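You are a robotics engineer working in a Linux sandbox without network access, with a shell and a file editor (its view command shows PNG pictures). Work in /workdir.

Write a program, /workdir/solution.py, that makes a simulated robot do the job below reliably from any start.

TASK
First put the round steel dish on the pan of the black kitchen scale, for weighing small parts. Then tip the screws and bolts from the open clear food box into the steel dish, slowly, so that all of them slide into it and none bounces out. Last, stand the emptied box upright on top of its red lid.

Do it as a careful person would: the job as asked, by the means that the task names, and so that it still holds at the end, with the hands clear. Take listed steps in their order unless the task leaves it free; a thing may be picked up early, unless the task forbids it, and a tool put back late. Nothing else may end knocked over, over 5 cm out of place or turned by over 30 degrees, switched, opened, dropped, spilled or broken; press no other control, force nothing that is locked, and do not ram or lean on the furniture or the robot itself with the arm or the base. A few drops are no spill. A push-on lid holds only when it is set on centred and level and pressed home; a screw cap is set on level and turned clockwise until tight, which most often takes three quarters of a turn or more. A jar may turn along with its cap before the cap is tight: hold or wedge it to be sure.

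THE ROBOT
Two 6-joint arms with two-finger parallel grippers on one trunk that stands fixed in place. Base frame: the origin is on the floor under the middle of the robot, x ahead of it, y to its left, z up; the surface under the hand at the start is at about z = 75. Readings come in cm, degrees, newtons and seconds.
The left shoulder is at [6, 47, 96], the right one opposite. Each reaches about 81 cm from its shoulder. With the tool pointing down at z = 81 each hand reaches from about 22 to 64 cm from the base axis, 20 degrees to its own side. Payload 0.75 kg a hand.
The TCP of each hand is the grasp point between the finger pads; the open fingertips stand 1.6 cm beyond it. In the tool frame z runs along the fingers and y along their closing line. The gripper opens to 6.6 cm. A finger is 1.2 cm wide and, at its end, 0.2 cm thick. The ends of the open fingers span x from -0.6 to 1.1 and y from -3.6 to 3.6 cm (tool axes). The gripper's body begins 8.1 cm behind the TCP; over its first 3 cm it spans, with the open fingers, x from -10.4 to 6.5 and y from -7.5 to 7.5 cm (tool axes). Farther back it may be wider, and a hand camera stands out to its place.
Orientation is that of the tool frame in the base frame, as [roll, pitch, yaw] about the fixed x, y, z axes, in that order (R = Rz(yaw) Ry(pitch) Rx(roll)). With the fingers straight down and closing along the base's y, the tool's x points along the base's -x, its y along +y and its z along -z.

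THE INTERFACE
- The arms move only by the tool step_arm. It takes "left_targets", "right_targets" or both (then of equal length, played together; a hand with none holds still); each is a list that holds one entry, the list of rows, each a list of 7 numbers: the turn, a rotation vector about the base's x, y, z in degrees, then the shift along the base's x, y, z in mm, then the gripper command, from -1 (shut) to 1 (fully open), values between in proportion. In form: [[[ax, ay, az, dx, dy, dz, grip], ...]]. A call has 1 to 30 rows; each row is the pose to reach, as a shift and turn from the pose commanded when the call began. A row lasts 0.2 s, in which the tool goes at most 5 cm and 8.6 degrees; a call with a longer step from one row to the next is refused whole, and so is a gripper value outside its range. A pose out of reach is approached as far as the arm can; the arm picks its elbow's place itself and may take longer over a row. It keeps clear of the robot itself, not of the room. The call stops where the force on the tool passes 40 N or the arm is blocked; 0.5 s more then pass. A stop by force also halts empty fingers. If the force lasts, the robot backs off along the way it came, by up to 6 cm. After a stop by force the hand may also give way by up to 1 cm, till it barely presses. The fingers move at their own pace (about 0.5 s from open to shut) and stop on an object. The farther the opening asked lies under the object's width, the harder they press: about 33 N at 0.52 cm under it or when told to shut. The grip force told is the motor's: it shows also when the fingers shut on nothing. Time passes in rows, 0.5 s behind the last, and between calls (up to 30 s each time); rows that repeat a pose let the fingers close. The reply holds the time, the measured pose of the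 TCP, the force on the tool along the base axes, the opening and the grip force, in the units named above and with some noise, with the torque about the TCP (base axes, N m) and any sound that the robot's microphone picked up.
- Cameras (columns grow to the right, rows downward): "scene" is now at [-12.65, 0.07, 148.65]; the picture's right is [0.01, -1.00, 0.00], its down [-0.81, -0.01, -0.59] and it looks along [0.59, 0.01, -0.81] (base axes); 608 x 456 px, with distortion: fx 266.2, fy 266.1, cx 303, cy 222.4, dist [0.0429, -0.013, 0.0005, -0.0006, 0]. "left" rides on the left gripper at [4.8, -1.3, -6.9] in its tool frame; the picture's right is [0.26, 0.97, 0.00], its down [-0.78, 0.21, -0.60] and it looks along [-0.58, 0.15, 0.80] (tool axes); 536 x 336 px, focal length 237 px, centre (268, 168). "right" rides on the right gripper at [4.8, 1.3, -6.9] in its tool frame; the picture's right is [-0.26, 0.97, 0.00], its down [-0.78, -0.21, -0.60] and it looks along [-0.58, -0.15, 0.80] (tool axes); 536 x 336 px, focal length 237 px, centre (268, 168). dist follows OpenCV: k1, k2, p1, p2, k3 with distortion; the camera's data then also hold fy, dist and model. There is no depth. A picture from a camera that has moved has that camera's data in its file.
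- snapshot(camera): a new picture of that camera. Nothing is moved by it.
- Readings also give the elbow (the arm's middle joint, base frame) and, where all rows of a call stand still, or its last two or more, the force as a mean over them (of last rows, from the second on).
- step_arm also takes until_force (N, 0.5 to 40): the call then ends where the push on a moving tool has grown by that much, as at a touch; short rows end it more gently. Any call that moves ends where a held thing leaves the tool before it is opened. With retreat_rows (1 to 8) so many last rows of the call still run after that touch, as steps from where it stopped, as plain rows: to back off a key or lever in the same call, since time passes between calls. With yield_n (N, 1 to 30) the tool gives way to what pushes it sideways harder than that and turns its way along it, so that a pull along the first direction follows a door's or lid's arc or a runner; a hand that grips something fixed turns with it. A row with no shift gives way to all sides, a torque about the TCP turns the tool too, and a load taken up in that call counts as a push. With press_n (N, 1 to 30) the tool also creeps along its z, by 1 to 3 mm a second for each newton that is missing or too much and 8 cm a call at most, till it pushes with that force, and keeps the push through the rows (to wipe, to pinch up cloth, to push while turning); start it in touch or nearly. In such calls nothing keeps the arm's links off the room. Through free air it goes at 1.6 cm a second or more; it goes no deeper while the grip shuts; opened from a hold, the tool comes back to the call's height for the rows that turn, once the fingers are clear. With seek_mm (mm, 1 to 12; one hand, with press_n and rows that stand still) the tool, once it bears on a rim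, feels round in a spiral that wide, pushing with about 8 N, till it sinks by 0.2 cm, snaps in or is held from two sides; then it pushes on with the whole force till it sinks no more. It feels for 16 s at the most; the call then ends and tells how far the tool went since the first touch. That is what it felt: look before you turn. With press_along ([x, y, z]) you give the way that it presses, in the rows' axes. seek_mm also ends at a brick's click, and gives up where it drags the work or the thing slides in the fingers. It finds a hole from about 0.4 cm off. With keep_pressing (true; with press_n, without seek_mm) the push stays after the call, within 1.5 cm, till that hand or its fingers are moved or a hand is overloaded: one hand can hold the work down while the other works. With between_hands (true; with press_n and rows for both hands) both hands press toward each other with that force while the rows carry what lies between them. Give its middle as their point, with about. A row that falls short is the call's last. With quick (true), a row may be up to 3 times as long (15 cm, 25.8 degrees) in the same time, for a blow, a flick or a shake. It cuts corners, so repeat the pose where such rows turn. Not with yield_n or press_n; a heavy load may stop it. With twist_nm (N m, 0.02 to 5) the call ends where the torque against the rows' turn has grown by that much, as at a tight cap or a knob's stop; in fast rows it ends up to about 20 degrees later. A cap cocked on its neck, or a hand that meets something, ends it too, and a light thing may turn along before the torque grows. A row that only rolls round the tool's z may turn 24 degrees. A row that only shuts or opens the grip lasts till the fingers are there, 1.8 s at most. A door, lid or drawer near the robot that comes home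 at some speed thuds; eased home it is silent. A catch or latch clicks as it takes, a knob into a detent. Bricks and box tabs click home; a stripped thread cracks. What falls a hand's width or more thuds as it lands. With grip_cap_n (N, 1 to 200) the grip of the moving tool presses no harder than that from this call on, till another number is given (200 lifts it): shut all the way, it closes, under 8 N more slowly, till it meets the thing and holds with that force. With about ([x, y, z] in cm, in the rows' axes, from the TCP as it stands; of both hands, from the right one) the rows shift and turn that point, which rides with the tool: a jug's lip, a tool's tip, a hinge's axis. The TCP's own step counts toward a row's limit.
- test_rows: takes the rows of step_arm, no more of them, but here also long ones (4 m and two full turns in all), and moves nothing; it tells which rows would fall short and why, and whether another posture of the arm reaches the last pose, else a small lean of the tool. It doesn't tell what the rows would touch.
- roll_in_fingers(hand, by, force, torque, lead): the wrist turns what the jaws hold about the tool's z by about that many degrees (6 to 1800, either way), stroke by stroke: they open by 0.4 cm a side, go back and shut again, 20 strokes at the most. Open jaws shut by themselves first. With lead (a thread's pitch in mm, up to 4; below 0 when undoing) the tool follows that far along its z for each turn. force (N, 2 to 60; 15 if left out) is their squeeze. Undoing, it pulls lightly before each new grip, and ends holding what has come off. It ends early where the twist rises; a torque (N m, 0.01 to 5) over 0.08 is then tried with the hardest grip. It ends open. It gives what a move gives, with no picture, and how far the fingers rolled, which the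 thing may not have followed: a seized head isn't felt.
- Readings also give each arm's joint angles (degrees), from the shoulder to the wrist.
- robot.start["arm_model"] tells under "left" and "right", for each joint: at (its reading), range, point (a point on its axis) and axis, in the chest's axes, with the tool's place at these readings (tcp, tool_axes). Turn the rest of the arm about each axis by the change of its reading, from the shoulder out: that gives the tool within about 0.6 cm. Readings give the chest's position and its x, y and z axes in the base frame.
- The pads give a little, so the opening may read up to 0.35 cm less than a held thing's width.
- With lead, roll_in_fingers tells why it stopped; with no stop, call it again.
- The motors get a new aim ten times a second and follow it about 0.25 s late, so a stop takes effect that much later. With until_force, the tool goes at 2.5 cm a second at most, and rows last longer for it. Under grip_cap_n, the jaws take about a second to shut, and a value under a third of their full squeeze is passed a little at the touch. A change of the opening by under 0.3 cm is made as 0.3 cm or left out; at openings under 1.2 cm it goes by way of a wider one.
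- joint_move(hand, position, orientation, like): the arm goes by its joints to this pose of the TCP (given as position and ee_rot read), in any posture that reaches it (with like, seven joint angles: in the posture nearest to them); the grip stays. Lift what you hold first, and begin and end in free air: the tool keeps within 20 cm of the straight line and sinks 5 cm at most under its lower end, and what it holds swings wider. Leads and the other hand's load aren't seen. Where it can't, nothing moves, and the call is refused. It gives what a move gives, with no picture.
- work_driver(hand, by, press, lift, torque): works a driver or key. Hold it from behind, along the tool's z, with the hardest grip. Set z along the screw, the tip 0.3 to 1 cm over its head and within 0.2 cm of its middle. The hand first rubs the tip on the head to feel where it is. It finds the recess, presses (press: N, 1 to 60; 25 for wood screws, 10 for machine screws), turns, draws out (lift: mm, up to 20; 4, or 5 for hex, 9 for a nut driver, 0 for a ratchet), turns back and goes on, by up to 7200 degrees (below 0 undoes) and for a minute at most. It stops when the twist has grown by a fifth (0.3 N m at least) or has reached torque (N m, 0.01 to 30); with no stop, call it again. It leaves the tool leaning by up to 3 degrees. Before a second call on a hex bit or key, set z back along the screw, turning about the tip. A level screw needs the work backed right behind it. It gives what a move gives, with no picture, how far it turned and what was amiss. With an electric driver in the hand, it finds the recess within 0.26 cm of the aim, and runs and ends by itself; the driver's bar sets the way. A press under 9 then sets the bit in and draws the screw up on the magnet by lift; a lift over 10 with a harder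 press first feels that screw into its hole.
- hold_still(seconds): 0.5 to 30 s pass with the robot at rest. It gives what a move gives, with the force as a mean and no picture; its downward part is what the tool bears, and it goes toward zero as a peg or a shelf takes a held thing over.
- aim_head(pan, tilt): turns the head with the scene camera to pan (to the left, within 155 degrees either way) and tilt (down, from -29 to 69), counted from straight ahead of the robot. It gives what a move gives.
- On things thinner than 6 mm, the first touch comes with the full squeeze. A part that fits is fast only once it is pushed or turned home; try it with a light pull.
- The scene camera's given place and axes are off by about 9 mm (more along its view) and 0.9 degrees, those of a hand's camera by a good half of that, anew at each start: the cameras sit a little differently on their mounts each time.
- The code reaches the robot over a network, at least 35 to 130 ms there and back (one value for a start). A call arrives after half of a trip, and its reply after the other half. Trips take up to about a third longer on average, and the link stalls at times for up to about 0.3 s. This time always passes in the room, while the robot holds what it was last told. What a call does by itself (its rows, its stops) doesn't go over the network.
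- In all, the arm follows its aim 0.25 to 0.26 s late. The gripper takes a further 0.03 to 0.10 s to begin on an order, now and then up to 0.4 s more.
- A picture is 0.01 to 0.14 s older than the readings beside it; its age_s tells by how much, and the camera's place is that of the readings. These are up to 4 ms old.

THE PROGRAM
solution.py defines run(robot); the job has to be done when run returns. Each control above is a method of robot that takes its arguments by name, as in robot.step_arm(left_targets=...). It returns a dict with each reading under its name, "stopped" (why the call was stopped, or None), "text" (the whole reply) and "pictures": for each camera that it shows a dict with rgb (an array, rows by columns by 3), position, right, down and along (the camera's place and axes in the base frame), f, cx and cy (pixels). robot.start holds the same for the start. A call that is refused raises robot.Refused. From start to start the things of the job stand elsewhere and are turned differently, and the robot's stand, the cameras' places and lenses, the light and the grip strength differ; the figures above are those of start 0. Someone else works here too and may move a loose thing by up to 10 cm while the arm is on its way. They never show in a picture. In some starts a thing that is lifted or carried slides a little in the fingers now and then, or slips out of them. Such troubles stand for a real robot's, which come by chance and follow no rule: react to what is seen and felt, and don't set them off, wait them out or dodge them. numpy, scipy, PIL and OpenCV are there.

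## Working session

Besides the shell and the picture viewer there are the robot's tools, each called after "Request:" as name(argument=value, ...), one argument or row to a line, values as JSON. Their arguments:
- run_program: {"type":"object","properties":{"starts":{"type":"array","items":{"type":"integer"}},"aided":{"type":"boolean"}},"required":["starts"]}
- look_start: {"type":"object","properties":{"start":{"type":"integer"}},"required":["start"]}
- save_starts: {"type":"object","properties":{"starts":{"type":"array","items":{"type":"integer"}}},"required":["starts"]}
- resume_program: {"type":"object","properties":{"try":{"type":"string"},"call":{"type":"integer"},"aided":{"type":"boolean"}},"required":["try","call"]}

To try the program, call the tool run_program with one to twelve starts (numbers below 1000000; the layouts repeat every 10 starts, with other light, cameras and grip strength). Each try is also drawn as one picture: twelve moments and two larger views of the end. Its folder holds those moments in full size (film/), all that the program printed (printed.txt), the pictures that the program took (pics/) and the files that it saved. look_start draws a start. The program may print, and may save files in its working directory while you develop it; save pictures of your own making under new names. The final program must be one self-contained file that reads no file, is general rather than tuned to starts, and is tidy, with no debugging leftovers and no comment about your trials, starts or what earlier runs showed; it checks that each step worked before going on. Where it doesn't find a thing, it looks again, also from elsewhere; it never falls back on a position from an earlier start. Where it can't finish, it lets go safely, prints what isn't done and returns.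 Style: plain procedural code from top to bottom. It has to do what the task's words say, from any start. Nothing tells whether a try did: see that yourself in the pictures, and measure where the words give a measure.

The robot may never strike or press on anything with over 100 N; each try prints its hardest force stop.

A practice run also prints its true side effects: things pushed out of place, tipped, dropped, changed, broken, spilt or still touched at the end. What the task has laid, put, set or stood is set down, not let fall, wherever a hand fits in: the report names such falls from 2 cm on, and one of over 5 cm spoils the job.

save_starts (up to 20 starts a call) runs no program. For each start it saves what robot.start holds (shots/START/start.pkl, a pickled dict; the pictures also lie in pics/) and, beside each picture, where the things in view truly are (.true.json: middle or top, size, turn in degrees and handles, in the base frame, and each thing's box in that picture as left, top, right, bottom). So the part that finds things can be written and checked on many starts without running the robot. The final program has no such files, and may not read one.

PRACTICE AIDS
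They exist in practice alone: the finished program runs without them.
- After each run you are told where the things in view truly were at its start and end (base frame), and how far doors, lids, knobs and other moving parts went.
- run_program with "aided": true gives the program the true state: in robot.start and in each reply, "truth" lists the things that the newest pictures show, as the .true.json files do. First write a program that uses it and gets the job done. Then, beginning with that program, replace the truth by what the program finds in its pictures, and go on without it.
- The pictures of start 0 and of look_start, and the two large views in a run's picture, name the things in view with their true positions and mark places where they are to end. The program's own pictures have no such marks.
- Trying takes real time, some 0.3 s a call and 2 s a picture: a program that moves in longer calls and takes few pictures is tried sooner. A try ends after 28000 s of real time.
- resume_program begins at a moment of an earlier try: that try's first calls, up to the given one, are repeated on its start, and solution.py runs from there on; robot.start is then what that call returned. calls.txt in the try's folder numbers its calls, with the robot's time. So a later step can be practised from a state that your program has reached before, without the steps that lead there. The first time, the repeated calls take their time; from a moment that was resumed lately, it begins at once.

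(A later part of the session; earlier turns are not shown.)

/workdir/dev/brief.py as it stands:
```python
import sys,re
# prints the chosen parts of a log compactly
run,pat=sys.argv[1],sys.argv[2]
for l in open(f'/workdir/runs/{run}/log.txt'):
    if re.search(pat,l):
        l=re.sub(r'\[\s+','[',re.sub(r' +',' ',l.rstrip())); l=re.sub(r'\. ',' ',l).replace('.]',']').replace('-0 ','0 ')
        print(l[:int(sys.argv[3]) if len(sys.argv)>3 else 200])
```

Request:
run_program(
  starts=[11,12,15,14],
  aided=true,
)

```text
start 11: the program ran to its end; ended at 287 s after 174 calls; force stops 0; side effects: none; picture: runs/010_start11/film.png
truly, at the start (base frame, cm): steel parts dish middle [33.8, -27.7, 77.1], turned 20.0 degrees; kitchen scale pan top [41.8, -1.0, 76.8], turned -90.0 degrees; food box middle [38.0, 18.0, 78.0], turned 0.0 degrees; steel bolt middle [38.3, 19.2, 75.6], turned -90.0 degrees; brass bolt middle [35.2, 19.2, 75.6], turned -90.0 degrees; nylon wing screw middle [41.0, 18.0, 75.7], turned -90.0 degrees; nylon wing screw middle [32.6, 17.1, 75.7], turned -90.0 degrees; lid middle [57.0, 19.9, 76.3], turned -90.0 degrees; kitchen scale tare button middle [31.4, -6.5, 76.9], slid to -0.0 (shut 0.0, open 0.2); kitchen scale middle [40.0, -1.0, 75.9], turned -90.0 degrees; pliers middle [55.8, -21.7, 75.8], turned -118.0 degrees
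truly, at the end (base frame, cm): steel parts dish middle [41.9, -1.0, 78.9], turned 24.0 degrees; kitchen scale pan top [41.8, -1.0, 76.8], turned -90.0 degrees; food box middle [57.2, 19.7, 80.1], turned -92.0 degrees; steel bolt middle [42.9, 2.8, 79.7], turned 88.0 degrees; brass bolt middle [45.5, 2.3, 78.4], turned -89.0 degrees; nylon wing screw middle [41.1, 3.5, 78.5], turned -87.0 degrees; nylon wing screw middle [43.6, 3.1, 78.5], turned 14.0 degrees; lid middle [57.1, 19.9, 76.3], turned -90.0 degrees; foam repair panel middle [55.0, -43.5, 75.8], turned -76.0 degrees; kitchen scale tare button middle [31.4, -6.5, 76.9], slid to -0.0 (shut 0.0, open 0.2)
truly, parts that move: kitchen scale tare button slides from 0 (shut) to 2 (open) mm: -0 at the start, -0 to -0 on the way, -0 at the end; servo tester knob turns from -120 (shut) to 120 (open) degrees: -120 at the start, -120 to -120 on the way, -120 at the end; servo tester power button slides from 0 (shut) to 2 (open) mm: -0 at the start, -0 to -0 on the way, -0 at the end; servo arm turns from -60 (shut) to 60 (open) degrees: -60 at the start, -60 to -60 on the way, -60 at the end; compartment box lid turns from 0 (shut) to 181 (open) degrees: 181 at the start, 181 to 181 on the way, 181 at the end
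Done.

start 12: the program ran to its end; ended at 282 s after 185 calls; force stops 0; side effects: none; picture: runs/010_start12/film.png
truly, at the start (base frame, cm): steel parts dish middle [35.2, -29.0, 77.1], turned 86.0 degrees; kitchen scale pan top [36.8, 4.0, 76.8], turned -90.0 degrees; food box middle [33.0, 23.0, 78.0], turned 0.0 degrees; steel bolt middle [33.3, 24.2, 75.6], turned -90.0 degrees; brass bolt middle [30.2, 24.2, 75.6], turned -90.0 degrees; nylon wing screw middle [36.0, 23.0, 75.7], turned -90.0 degrees; nylon wing screw middle [27.6, 22.1, 75.7], turned -90.0 degrees; lid middle [52.0, 24.9, 76.3], turned -90.0 degrees; kitchen scale tare button middle [26.4, -1.5, 76.9], slid to -0.0 (shut 0.0, open 0.2); kitchen scale middle [35.0, 4.0, 75.9], turned -90.0 degrees; pliers middle [50.8, -16.7, 75.8], turned -118.0 degrees; foam repair panel middle [50.0, -38.5, 75.8], turned -76.0 degrees; servo tester knob middle [68.1, -14.1, 78.6], turned to -120.0 degrees (shut -120.0, open 120.0)
truly, at the end (base frame, cm): steel parts dish middle [36.5, 4.1, 78.9], turned 82.0 degrees; kitchen scale pan top [36.8, 4.0, 76.8], turned -90.0 degrees; food box middle [52.0, 24.3, 80.0], turned -90.0 degrees; steel bolt middle [38.4, 5.4, 78.5], turned 22.0 degrees; brass bolt middle [38.8, 7.6, 78.7], turned 165.0 degrees; nylon wing screw middle [38.9, 8.6, 78.8], turned 102.0 degrees; nylon wing screw middle [39.2, 8.1, 78.5], turned -129.0 degrees; lid middle [51.9, 24.9, 76.3], turned -90.0 degrees; foam repair panel middle [50.0, -38.5, 75.8], turned -76.0 degrees
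truly, parts that move: kitchen scale tare button slides from 0 (shut) to 2 (open) mm: -0 at the start, -0 to -0 on the way, -0 at the end; servo tester knob turns from -120 (shut) to 120 (open) degrees: -120 at the start, -120 to -120 on the way, -120 at the end; servo tester power button slides from 0 (shut) to 2 (open) mm: -0 at the start, -0 to -0 on the way, -0 at the end; servo arm turns from -60 (shut) to 60 (open) degrees: -60 at the start, -60 to -60 on the way, -60 at the end; charger mode button slides from 0 (shut) to 2 (open) mm: -0 at the start, -0 to -0 on the way, -0 at the end; compartment box lid turns from 0 (shut) to 181 (open) degrees: 181 at the start, 181 to 181 on the way, 181 at the end
Done.

start 15: the program ran to its end; ended at 276 s after 172 calls; force stops 0; side effects: none; picture: runs/010_start15/film.png
truly, at the start (base frame, cm): steel parts dish middle [32.2, -20.5, 77.1], turned -62.0 degrees; kitchen scale pan top [36.8, 4.0, 76.8], turned -90.0 degrees; food box middle [33.0, 23.0, 78.0], turned 0.0 degrees; steel bolt middle [33.3, 24.2, 75.6], turned -90.0 degrees; brass bolt middle [30.2, 24.2, 75.6], turned -90.0 degrees; nylon wing screw middle [36.0, 23.0, 75.7], turned -90.0 degrees; nylon wing screw middle [27.6, 22.1, 75.7], turned -90.0 degrees; lid middle [52.0, 24.9, 76.3], turned -90.0 degrees; kitchen scale middle [35.0, 4.0, 75.9], turned -90.0 degrees; kitchen scale tare button middle [26.4, -1.5, 76.9], slid to -0.0 (shut 0.0, open 0.2); pliers middle [50.8, -16.7, 75.8], turned -118.0 degrees; foam repair panel middle [50.0, -38.5, 75.8], turned -76.0 degrees; servo tester power button middle [67.2, -9.1, 77.8], slid to -0.0 (shut 0.0, open 0.2); servo tester knob middle [68.0, -14.2, 78.6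], turned to -120.0 degrees (shut -120.0, open 120.0)
truly, at the end (base frame, cm): steel parts dish middle [36.2, 3.9, 78.9], turned -57.0 degrees; kitchen scale pan top [36.8, 4.0, 76.8], turned -90.0 degrees; food box middle [52.2, 24.7, 80.1], turned -91.0 degrees; steel bolt middle [38.4, 5.5, 79.7], turned -163.0 degrees; brass bolt middle [38.1, 6.9, 78.7], turned 29.0 degrees; nylon wing screw middle [38.0, 7.5, 78.5], turned 102.0 degrees; nylon wing screw middle [36.0, 8.7, 78.5], turned -140.0 degrees; lid middle [52.0, 24.9, 76.3], turned -90.0 degrees; foam repair panel middle [50.0, -38.5, 75.8], turned -76.0 degrees
truly, parts that move: kitchen scale tare button slides from 0 (shut) to 2 (open) mm: -0 at the start, -0 to -0 on the way, -0 at the end; servo tester power button slides from 0 (shut) to 2 (open) mm: -0 at the start, -0 to -0 on the way, -0 at the end; servo tester knob turns from -120 (shut) to 120 (open) degrees: -120 at the start, -120 to -120 on the way, -120 at the end; servo arm turns from -60 (shut) to 60 (open) degrees: -60 at the start, -60 to -60 on the way, -60 at the end; compartment box lid turns from 0 (shut) to 181 (open) degrees: 181 at the start, 181 to 181 on the way, 181 at the end
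Done.

start 14: the program ran to its end; ended at 281 s after 174 calls; force stops 0; side effects: none; picture: runs/010_start14/film.png
truly, at the start (base frame, cm): steel parts dish middle [37.8, -21.3, 77.1], turned -121.0 degrees; kitchen scale pan top [41.8, -1.0, 76.8], turned -90.0 degrees; food box middle [38.0, 18.0, 78.0], turned 0.0 degrees; steel bolt middle [38.3, 19.2, 75.6], turned -90.0 degrees; nylon wing screw middle [41.0, 18.0, 75.7], turned -90.0 degrees; nylon wing screw middle [32.6, 17.1, 75.7], turned -90.0 degrees; lid middle [57.0, 19.9, 76.3], turned -90.0 degrees; kitchen scale tare button middle [31.4, -6.5, 76.9], slid to -0.0 (shut 0.0, open 0.2); kitchen scale middle [40.0, -1.0, 75.9], turned -90.0 degrees; pliers middle [55.8, -21.7, 75.8], turned -118.0 degrees
truly, at the end (base frame, cm): steel parts dish middle [42.2, -1.0, 78.9], turned -124.0 degrees; kitchen scale pan top [41.8, -1.0, 76.8], turned -90.0 degrees; food box middle [57.0, 19.7, 79.8], turned -90.0 degrees; steel bolt middle [43.1, 1.9, 78.5], turned 137.0 degrees; brass bolt middle [43.9, 1.8, 78.5], turned -59.0 degrees; nylon wing screw middle [43.8, 3.4, 78.5], turned 66.0 degrees; nylon wing screw middle [38.2, 0.7, 78.5], turned 61.0 degrees; lid middle [57.0, 20.0, 76.3], turned -90.0 degrees; foam repair panel middle [55.0, -43.5, 75.8], turned -76.0 degrees; kitchen scale tare button middle [31.4, -6.5, 76.9], slid to -0.0 (shut 0.0, open 0.2)
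truly, parts that move: kitchen scale tare button slides from 0 (shut) to 2 (open) mm: -0 at the start, -0 to -0 on the way, -0 at the end; servo tester power button slides from 0 (shut) to 2 (open) mm: -0 at the start, -0 to -0 on the way, -0 at the end; servo tester knob turns from -120 (shut) to 120 (open) degrees: -120 at the start, -120 to -120 on the way, -120 at the end; servo arm turns from -60 (shut) to 60 (open) degrees: -60 at the start, -60 to -60 on the way, -60 at the end; compartment box lid turns from 0 (shut) to 181 (open) degrees: 181 at the start, 181 to 181 on the way, 181 at the end
Done.
```

```bash
cd /workdir; echo 11; python3 dev/brief.py 010_start11 '^  c.* (pour|set_on_seat|is_empty) .*(box|dish)' | sed -E 's/ \[[^]]*\] n[0-9]+ -> \[[^]]*\]//; s/stopped in row.*/STOP/' | cut -c1-150; echo 12;  python3 dev/brief.py 010_start12 '^  c.* r (pick_up|set_on_seat|make_safe) |LOOK.*(close_in|scene)|(locate|observe).*\| dish[^|]*$' | sed -E 's/ \[[^]]*\] n[0-9]+ ->//; s/stopped in row.*/STOP/' | cut -c1-170 | head -60; cat runs/010_start12/printed.txt
```

```text
11
 c61 r set_on_seat F[-11 -7 0] o0.23 dish [37.4 -13.8 81.3] h4 t2 ERR [0.2 0.3 -0.1] true t2 low 79.0
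 c62 r set_on_seat F[-14 -13 -1] o0.23 dish [42.1 -0.5 81.2] h4 t1 ERR [0.1 0.3 -0.1] true t2 low 78.9
 c63 r set_on_seat F[13 12 -9] o0.23 dish [42 -0.4 81.3] h4 t1 ERR [0 0.3 -0.1] true t2 low 79.0
 c64 r set_on_seat F[18 15 -9] o0.23 dish [42.2 -0.4 81.8] h4 t0 ERR [0.1 0.3 -0.2] true t1 low 79.6
 c67 r set_on_seat F[-15 -12 -1] o0.23 dish [42.1 -0.4 81.3] h3 t1 ERR [0.2 0.5 -0.7] true t2 low 79.5
 c68 r set_on_seat F[-15 -11 -2] o0.23 dish [42.3 -0.3 80.5] h3 t0 ERR [0.2 0.6 -0.7] true t3 low 78.6
 c69 r set_on_seat F[-1 0 2] o0.23 dish [42.2 -0.5 80.1] h3 t0 ERR [0.2 0.5 -0.6] true t3 low 78.2
 c70 r set_on_seat F[-2 0 -1] o0.23 dish [42.3 -0.6 78.3] h3 t0 ERR [0.3 0.5 -0.8] true t2 low 76.5 STOP
 c101 l pour F[0 3 -11] o0.3 box [37.7 18 85.7] h0 t1 ERR [-0.3 0.2 0.4] true t1 low 82.1
 c102 l pour F[-6 17 -2] o0.3 box [33.9 13.3 87.4] h14 t4 ERR [-0.1 0.1 0.4] true t4 low 83.3
 c103 l pour F[0 1 -8] o0.3 box [34.4 9.4 88.4] h15 t15 ERR [0 0.1 0.5] true t15 low 82.7
 c104 l pour F[-11 18 -3] o0.3 box [35.4 4 90.1] h12 t31 ERR [0.1 0.3 0.5] true t31 low 82.5
 c105 l pour F[-13 18 -3] o0.3 box [36.7 -0.8 90.8] h6 t45 ERR [0.2 0.3 0.5] true t46 low 81.9
 c106 l pour F[-16 19 -3] o0.3 box [37.9 -3.6 91.3] h-3 t60 ERR [0.4 0.4 0.4] true t61 low 81.7
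 c109 l pour F[4 -4 6] o0.3 box [37.5 -3.2 87.3] h-3 t60 ERR [0.1 0.2 0.1] true t60 low 78.0
 c112 l pour F[16 -21 -3] o0.3 box [38 -2.9 87 ] h-6 t65 ERR [0.2 0.3 0.2] true t65 low 77.5
 c113 l pour F[16 -19 -4] o0.3 box [38.4 -2.4 87.4] h-11 t70 ERR [0.2 0.3 0.2] true t70 low 77.9
 c116 l pour F[9 -10 0] o0.3 box [38.5 -1.7 87.5] h-15 t75 ERR [0.2 0.4 0.1] true t75 low 78.1
 c117 l pour F[2 -4 3] o0.3 box [38.9 -1.4 87.8] h-20 t80 ERR [0.2 0.4 0.1] true t81 low 78.5
 c120 l pour F[16 -14 -6] o0.3 box [39 -0.8 87.6] h-24 t85 ERR [0.4 0.5 0 ] true t84 low 78.5
 c121 l pour F[4 -4 2] o0.3 box [39.6 -0.2 88.4] h-29 t90 ERR [0.4 0.5 -0.1] true t89 low 79.6
 c124 l pour F[-12 8 2] o0.3 box [39.9 0.2 88.6] h-34 t95 ERR [0.2 0.6 0 ] true t94 low 79.6
 c125 l pour F[0 -2 3] o0.3 box [40.1 0.9 88.5] h-40 t100 ERR [0.3 0.5 0.1] true t100 low 79.2
 c128 l pour F[-4 1 4] o0.3 box [40.3 1.4 88.5] h-44 t105 ERR [0.2 0.5 0.1] true t104 low 79.1
 c129 l pour F[-15 10 4] o0.3 box [40.8 1.9 88.9] h-48 t110 ERR [0.2 0.5 0.1] true t109 low 79.5
 c132 l pour F[-10 5 4] o0.3 box [41.1 2.4 88.6] h-52 t115 ERR [0.3 0.2 -0.1] true t115 low 79.4
 c133 l pour F[-16 9 5] o0.3 box [41.1 2.9 88.5] h-56 t120 ERR [0.3 0.1 -0.1] true t120 low 79.4
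 c134 l pour F[16 -8 -10] o0.3 box [41 2.8 92.9] h-57 t120 ERR [0.3 0.1 -0.1] true t121 low 83.8
 c135 l pour F[0 3 -9] o0.3 box [39.2 0.5 93.2] h-43 t101 ERR [0.4 0.2 -0.1] true t101 low 83.9
 c136 l pour F[0 2 -9] o0.3 box [37.6 -1.4 91.6] h-21 t80 ERR [0.4 0.2 -0.1] true t80 low 82.3
 c137 l pour F[-15 21 -5] o0.3 box [36.5 -3.2 91.4] h-4 t60 ERR [0.4 0.2 -0.1] true t60 low 82.2
 c138 l pour F[12 -22 0] o0.3 box [35 2.9 90.1] h10 t34 ERR [0.4 0.3 0 ] true t34 low 82.6
 c139 l pour F[8 -18 -4] o0.3 box [33.6 12.3 88.7] h14 t10 ERR [0.1 0.3 0 ] true t10 low 84.2
 c140 l is_empty F[5 -16 -2] o0.3 box [34.9 14.5 88.1] h-11 t10 ERR [0.1 0.4 -0.1] true t10 low 84.0
 c141 l is_empty F[7 -14 -3] o0.3 box [36.1 16.3 87.9] h-36 t9 ERR [0 0.4 -0.1] true t10 low 84.1
 c142 l is_empty F[9 -12 -3] o0.3 box [37.3 17.8 87.7] h-63 t7 ERR [0.1 0.4 -0.1] true t8 low 83.5
 c143 l is_empty F[-12 5 0] o0.3 box [37.9 19.9 86.4] h-90 t2 ERR [0.1 0.4 -0.1] true t3 low 83.0
 c144 l is_empty F[4 0 6] o0.3 box [38 20.7 83 ] h-90 t0 ERR [0 0.4 0 ] true t1 low 79.8
 c149 l set_on_seat F[-14 5 0] o0.3 box [47.5 20.8 83.1] h-91 t2 ERR [0 0.6 0 ] true t2 low 79.8
 c150 l set_on_seat F[-18 7 1] o0.3 box [56.9 20.7 83 ] h-91 t1 ERR [0 0.7 0.1] true t1 low 79.7
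 c154 l set_on_seat F[3 -1 4] o0.3 box [57.1 20.8 81.7] h-90 t0 ERR [0 0.7 0.4] true t0 low 78.2
 c155 l set_on_seat F[4 0 5] o0.3 box [57.1 20.8 81.4] h-89 t0 ERR [0 0.7 0.4] true t1 low 77.9
 c156 l set_on_seat F[-6 3 -1] o0.3 box [57.3 20.7 81 ] h-89 t1 ERR [0 0.7 0.4] true t0 low 77.5 STOP
12
#0 call 6 t10.3 LOOK scene survey
 locate True d42 d22 d17 | dish [37.5 -29.3 77.1] h0 t0 ERR [2.3 -0.3 0 ] true t0 low 75.0
 c48 r pick_up [27.6 -39.1 97.6] F[0 1 6] o6.6
 c49 r pick_up [30.5 -37.7 90.8] F[2 1 7] o6.6
 c50 r pick_up [31.3 -38.1 91.4] F[2 0 -7] o6.6
#8 call 52 t83.2 LOOK right pick_up/close_in
 locate True d40 d48 | dish [35.3 -29.4 77.1] h0 t0 ERR [0.1 -0.4 0 ] true t0 low 75.0
 c53 r pick_up [35.1 -38.1 84.1] F[-9 0 3] o6.6
 c54 r pick_up [35.6 -38.6 84.4] F[0 1 -8] o6.6
#9 call 56 t87.4 LOOK right pick_up/close_in
 locate True d39 d38 | dish [35.4 -29.3 77.1] h0 t0 ERR [0.2 -0.3 0 ] true t0 low 75.0
 c57 r pick_up [34.8 -35.9 78.6] F[3 -1 6] o6.6
 c58 r pick_up [35.8 -36 78.6] F[-8 -1 5] o6.6
 c59 r pick_up [35.2 -36 78.8] F[10 2 -7] o6.6
 c60 r pick_up [35.1 -36 78.8] F[11 0 -1] o0.34
 c61 r pick_up [35.3 -36.2 82.7] F[0 0 -13] o0.34 dish [35.5 -29.5 80.9] h0 t1 ERR [-0.4 -0.5 -0.4] true t2 low 78.8
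 c62 r pick_up [35 -36 83.3] F[12 2 -10] o0.34 dish [35.2 -29.2 81.6] h0 t0 ERR [-0.3 -0.5 -0.4] true t3 low 79.4
#10 call 64 t97.9 LOOK scene
 observe ['dish'] d40 | dish [35.5 -28.9 82.3] h-1 t2 ERR [0.1 -0.3 0.3] true t3 low 79.4
 c65 r set_on_seat [35.4 -25.4 82.9] F[-10 -7 1] o0.34 dish [36 -18.4 81.7] h-1 t1 ERR [0 -0.3 0.3] true t2 low 79.0
 c66 r set_on_seat [35.8 -14.2 82.7] F[-10 -9 0] o0.34 dish [36.5 -7.2 81.4] h-1 t2 ERR [0.1 -0.3 0.3] true t1 low 78.9
 c67 r set_on_seat [36.1 -3.1 82.6] F[-11 -12 0] o0.34 dish [36.7 3.8 81.4] h-2 t1 ERR [0 -0.4 0.4] true t1 low 78.8
 c68 r set_on_seat [36.1 -2.8 83 ] F[-12 -12 -1] o0.34 dish [36.7 4.2 81.8] h-1 t0 ERR [0.1 -0.3 0.3] true t2 low 79.0
#11 call 70 t106.7 LOOK scene set_on_seat
 observe ['dish'] d45 | dish [36.9 4.5 81.1] h-1 t2 ERR [0.2 0 -0.4] true t2 low 79.1
 c71 r set_on_seat [36.3 -3.2 82.3] F[1 3 3] o0.34 dish [36.6 4.1 80.5] h1 t0 ERR [-0.2 0 -0.5] true t4 low 78.2
 c72 r set_on_seat [36.2 -3.3 81.8] F[2 3 3] o0.34 dish [36.5 4 80 ] h1 t0 ERR [-0.2 0 -0.5] true t4 low 77.7
 c73 r set_on_seat [36.2 -3.3 80.4] F[-4 -4 -2] o0.34 dish [36.5 4 78.6] h1 t0 ERR [-0.2 0 -0.6] true t4 low 76.3 STOP
 c74 r set_on_seat [36.1 -3.4 80.4] F[-4 -2 -2] o2.32
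 c75 r set_on_seat [36.9 -6.6 87.5] F[11 11 -5] o2.32
 c76 r set_on_seat [36.9 -6.7 87.6] F[9 9 -6] o6.6
#12 call 83 t127.0 LOOK scene survey
 locate True d48 d48 d52 d24 d24 | dish [36 4 78.9] h1 t0 ERR [-0.5 -0.1 0 ] true t0 low 76.8
#13 call 87 t136.7 LOOK left pick_up/close_in
#14 call 91 t141.1 LOOK left pick_up/close_in
 observe ['dish'] d48 | dish [36.2 3.9 78.9] h1 t0 ERR [-0.3 -0.2 0 ] true t0 low 76.8
 c157 r set_on_seat [42.8 8.2 93.5] F[-13 -18 -1] o6.6
 c161 r set_on_seat [43 7.7 93.2] F[17 23 -1] o6.6
#26 call 181 t282.1 LOOK scene survey
 locate True d48 d48 d49 d25 d23 | dish [36.2 3.8 78.9] h1 t0 ERR [-0.3 -0.3 0 ] true t0 low 76.8
Done.
```

```bash
cd /workdir; for s in 12 14 15; do echo == $s; python3 dev/brief.py 010_start$s 'LOOK|locate|observe|screws seen' 400 | grep -v calibrate | awk '/LOOK/{t=$1" "$NF; next} {print t, $0}' | grep -v "scale \[.*lid" | grep -v "survey.*\(scale\|lid\)" | sed -E 's/look_at_held_box\/look_at//; s/ true / /' | cut -c1-140; done
```

```text
== 12
#0 survey  locate True d42 d22 d17 | dish [37.5 -29.3 77.1] h0 t0 ERR [2.3 -0.3 0 ] t0 low 75.0
#0 survey  locate True b27 b26 b17 | box [34.8 22.4 78.1] h2 t0 ERR [1.8 -0.6 0.1] t0 low 75.0
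#8 pick_up/close_in  locate True d40 d48 | dish [35.3 -29.4 77.1] h0 t0 ERR [0.1 -0.4 0 ] t0 low 75.0
#9 pick_up/close_in  locate True d39 d38 | dish [35.4 -29.3 77.1] h0 t0 ERR [0.2 -0.3 0 ] t0 low 75.0
#10 scene  observe ['dish'] d40 | dish [35.5 -28.9 82.3] h-1 t2 ERR [0.1 -0.3 0.3] t3 low 79.4
#11 set_on_seat  observe ['dish'] d45 | dish [36.9 4.5 81.1] h-1 t2 ERR [0.2 0 -0.4] t2 low 79.1
#11 set_on_seat  locate True s44 s47 | scale [34.9 4.1 75.9] h1 t0 ERR [-0.1 0.1 0 ] t0 low 75.0
#12 survey  locate True d48 d48 d52 d24 d24 | dish [36 4 78.9] h1 t0 ERR [-0.5 -0.1 0 ] t0 low 76.8
#12 survey  locate True b26 b28 b28 b28 b14 | box [32.6 22.9 78.1] h1 t0 ERR [-0.4 -0.1 0.1] t0 low 75.0
#13 pick_up/close_in  locate True b30 b30 | box [32.8 22.9 78.1] h1 t0 ERR [-0.2 -0.1 0.1] t0 low 75.0
#14 pick_up/close_in  locate True b33 b34 | box [32.8 22.9 78.1] h1 t0 ERR [-0.2 -0.1 0.1] t0 low 75.0
#15 pour  observe ['box'] b43 | box [32.7 22.7 82.8] h2 t1 ERR [-0.4 0.2 0.3] t1 low 79.4
#16 pour  observe ['dish'] d48 | dish [36.2 3.9 78.9] h1 t0 ERR [-0.3 -0.2 0 ] t0 low 76.8
#16 pour  observe ['box'] b33 | box [31.8 1.3 90.3] h-5 t62 ERR [-0.3 0 0.2] t62 low 80.8
#17 pour  observe ['box'] b27 | box [31.7 1.4 87.4] h-3 t60 ERR [-0.4 0.1 0.3] t60 low 77.8
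#18 pour  observe ['box'] b30 | box [32.1 2.1 87.3] h-11 t70 ERR [-0.4 0.1 0.3] t70 low 77.6
#19 pour  observe ['box'] b28 | box [33.1 3.2 87.2] h-20 t80 ERR [-0.3 0.1 0.2] t80 low 77.7
#20 pour  observe ['box'] b26 | box [33.7 4.3 87.8] h-29 t90 ERR [-0.2 0.1 0.2] t90 low 78.7
#21 pour  observe ['box'] b21 | box [34.2 5.5 88.6] h-40 t100 ERR [-0.3 0.3 0.2] t101 low 79.1
#22 pour  observe ['box'] b26 | box [34.9 6.7 88.4] h-48 t110 ERR [-0.3 0.2 0.2] t110 low 78.8
#23 is_empty/  observe ['box'] b29 | box [32.7 25.1 83.4] h-90 t5 ERR [0.1 0.7 -0.2] t7 low 79.6
#23 is_empty/  screws seen False
#24 set_on_seat/  observe ['box'] b35 | box [51.6 24.1 83.4] h-90 t2 ERR [0 0.1 0.3] t2 low 79.7
#24 set_on_seat/  locate True l39 l39 | lid [51.8 24.9 76.5] h-89 t3 ERR [-0.2 0 0.2] t3 low 75.0
#25 set_on_seat/  observe ['box'] b37 | box [51.9 24.6 83.7] h-90 t1 ERR [-0.2 0 0.3] t1 low 80.2
#25 set_on_seat/  locate True l42 l42 | lid [51.8 24.9 76.5] h-90 t3 ERR [-0.2 0 0.2] t3 low 75.0
#26 survey  locate True d48 d48 d49 d25 d23 | dish [36.2 3.8 78.9] h1 t0 ERR [-0.3 -0.3 0 ] t0 low 76.8
#26 survey  locate True b41 b42 b42 b40 b13 | box [51.8 24.4 80.2] h-91 t1 ERR [-0.2 0.1 0.2] t2 low 76.6
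== 14
#0 survey  locate True d47 d19 d16 | dish [39.3 -21.6 77.1] h0 t0 ERR [1.5 -0.3 0 ] t0 low 75.0
#0 survey  locate True b34 b19 b13 | box [39.4 17.7 78.1] h1 t0 ERR [1.4 -0.3 0.1] t0 low 75.0
#8 pick_up/close_in  locate True d49 d49 | dish [38.5 -21.2 77.1] h0 t0 ERR [0.7 0.1 0 ] t0 low 75.0
#9 pick_up/close_in  locate True d39 d50 | dish [38.5 -21.2 77.1] h0 t0 ERR [0.7 0.1 0 ] t0 low 75.0
#10 scene  observe ['dish'] d44 | dish [37.9 -20.3 81.6] h3 t2 ERR [-0.1 0.2 0.7] t2 low 78.4
#11 set_on_seat  observe ['dish'] d48 | dish [42.6 -0.8 80.9] h1 t3 ERR [0.4 0.1 0 ] t1 low 78.6
#11 set_on_seat  locate True s49 s49 | scale [40.5 -0.7 75.9] h1 t0 ERR [0.5 0.3 0 ] t0 low 75.0
#12 survey  locate True d50 d50 d50 d27 d16 | dish [42.2 -0.9 78.9] h3 t0 ERR [0 0.1 0 ] t0 low 76.8
#12 survey  locate True b32 b34 b34 b19 b34 | box [38.2 18.2 78.1] h1 t0 ERR [0.2 0.2 0.1] t0 low 75.0
#13 pick_up/close_in  locate True b35 b35 | box [38.2 18.2 78.1] h1 t0 ERR [0.2 0.2 0.1] t0 low 75.0
#14 pick_up/close_in  locate True b38 b35 | box [38.2 18.2 78.1] h1 t0 ERR [0.2 0.2 0.1] t0 low 75.0
#15 pour  observe ['box'] b35 | box [38.4 18.1 83 ] h1 t1 ERR [0 0.2 0.4] t1 low 79.5
#16 pour  observe ['dish'] d41 | dish [42.3 -1 78.9] h3 t0 ERR [0.1 0 0 ] t0 low 76.8
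#16 pour  observe ['box'] b24 | box [37.8 -3.9 90.4] h-3 t60 ERR [0.2 0.2 0 ] t58 low 81.2
#17 pour  observe ['box'] b20 | box [37.8 -3.5 87.1] h-5 t61 ERR [0.4 0.3 0 ] t59 low 77.9
#18 pour  observe ['box'] b20 | box [38.5 -2.7 87.2] h-11 t70 ERR [0.6 0.4 -0.1] t68 low 77.9
#19 pour  observe ['box'] b18 | box [38.9 -1.6 87.6] h-20 t80 ERR [0.5 0.4 0 ] t78 low 78.3
#20 pour  observe ['box'] b20 | box [39.7 -0.7 87.7] h-28 t89 ERR [0.6 0.3 -0.3] t88 low 79.1
#21 pour  observe ['box'] b22 | box [39.9 0.7 88.7] h-38 t99 ERR [0.3 0.4 -0.1] t99 low 79.5
#22 pour  observe ['box'] b21 | box [40.9 1.7 88.7] h-48 t110 ERR [0.3 0.6 -0.1] t110 low 79.4
#23 is_empty/  observe ['box'] b32 | box [38 20.2 82.7] h-90 t3 ERR [0.3 0.3 0.2] t3 low 78.9
#23 is_empty/  screws seen False
#24 set_on_seat/  observe ['box'] b27 | box [57.4 20.1 83.1] h-90 t1 ERR [0.3 0.1 0.4] t2 low 79.5
#24 set_on_seat/  locate True l40 l41 | lid [57.4 20.3 76.4] h-90 t3 ERR [0.4 0.4 0.1] t3 low 75.0
#25 survey  locate True d49 d49 d49 d23 d26 | dish [42.2 -0.9 78.9] h3 t0 ERR [0 0.1 0 ] t0 low 76.8
#25 survey  locate True b49 b49 b50 b19 b50 | box [57.3 20.4 80.1] h-91 t2 ERR [0.3 0.7 0.3] t3 low 76.3
== 15
#0 survey  locate True d48 d21 d15 | dish [35.2 -20.6 77.1] h0 t0 ERR [3 -0.1 0 ] t0 low 75.0
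#0 survey  locate True b38 b37 b19 | box [35.5 22.1 78.1] h3 t0 ERR [2.5 -0.9 0.1] t0 low 75.0
#8 pick_up/close_in  locate True d43 d42 | dish [32.4 -20.5 77.1] h0 t0 ERR [0.2 0 0 ] t0 low 75.0
#9 pick_up/close_in  locate True d46 d44 | dish [32.5 -20.5 77.1] h0 t0 ERR [0.3 0 0 ] t0 low 75.0
#10 scene  observe ['dish'] d45 | dish [32.1 -20.4 81.7] h4 t3 ERR [0.4 -0.1 -0.1] t3 low 79.1
#11 set_on_seat  observe ['dish'] d55 | dish [37.7 4.1 80.9] h2 t3 ERR [0.9 0 -0.8] t2 low 79.3
#11 set_on_seat  locate True s53 s53 | scale [35.4 4.1 75.9] h0 t0 ERR [0.4 0.1 0 ] t0 low 75.0
#12 survey  locate True d52 d52 d53 d21 d20 | dish [36.2 4 78.9] h3 t0 ERR [0 0.1 0 ] t0 low 76.8
#12 survey  locate True b35 b36 b37 b36 b20 | box [33.2 22.8 78 ] h2 t0 ERR [0.2 -0.2 0 ] t0 low 75.0
#13 pick_up/close_in  locate True b26 b28 | box [33.4 22.8 78 ] h2 t0 ERR [0.4 -0.2 0 ] t0 low 75.0
#14 pick_up/close_in  locate True b29 b31 | box [33.4 22.8 78 ] h2 t0 ERR [0.4 -0.2 0 ] t0 low 75.0
#15 pour  observe ['box'] b39 | box [33.4 22.7 82.7] h3 t1 ERR [0.3 0.1 0.2] t1 low 79.4
#16 pour  observe ['dish'] d53 | dish [36.5 3.9 78.9] h3 t0 ERR [0.3 0 0 ] t0 low 76.8
#16 pour  observe ['box'] b24 | box [32.3 1.1 90.5] h-3 t60 ERR [0.5 0.1 -0.2] t59 low 81.5
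#17 pour  observe ['box'] b22 | box [31.8 1.4 87.3] h-3 t60 ERR [0.3 0.1 0.1] t60 low 78.0
#18 pour  observe ['box'] b24 | box [32.7 2.3 87.1] h-13 t71 ERR [0.4 0.2 0 ] t70 low 77.7
#19 pour  observe ['box'] b30 | box [32.9 3.2 87.7] h-18 t79 ERR [0.2 0.2 0.1] t79 low 78.3
#20 pour  observe ['box'] b28 | box [33.9 4.5 87.9] h-29 t90 ERR [0.3 0.3 0 ] t90 low 79.0
#21 pour  observe ['box'] b25 | box [34.6 5.3 88.5] h-39 t100 ERR [0.3 0.4 -0.1] t101 low 79.3
#22 pour  observe ['box'] b22 | box [35.1 6.7 88.6] h-49 t110 ERR [0.3 0.6 -0.1] t111 low 79.4
#23 is_empty/  observe ['box'] b35 | box [33.4 24.6 82.5] h-90 t2 ERR [0.4 0 0 ] t3 low 79.0
#23 is_empty/  screws seen False
#24 set_on_seat/  observe ['box'] b36 | box [52.4 24.3 83.3] h-90 t0 ERR [0.3 -0.3 0.2] t1 low 79.8
#24 set_on_seat/  locate True l44 l45 | lid [52.4 24.8 76.4] h-90 t3 ERR [0.4 -0.1 0.1] t3 low 75.0
#25 survey  locate True d52 d51 d52 d20 d25 | dish [36.4 3.9 78.9] h3 t0 ERR [0.2 0 0 ] t0 low 76.8
#25 survey  locate True b41 b41 b41 b42 b20 | box [52.7 24.8 80.1] h-91 t10 ERR [0.5 0.1 0 ] t6 low 76.2
```

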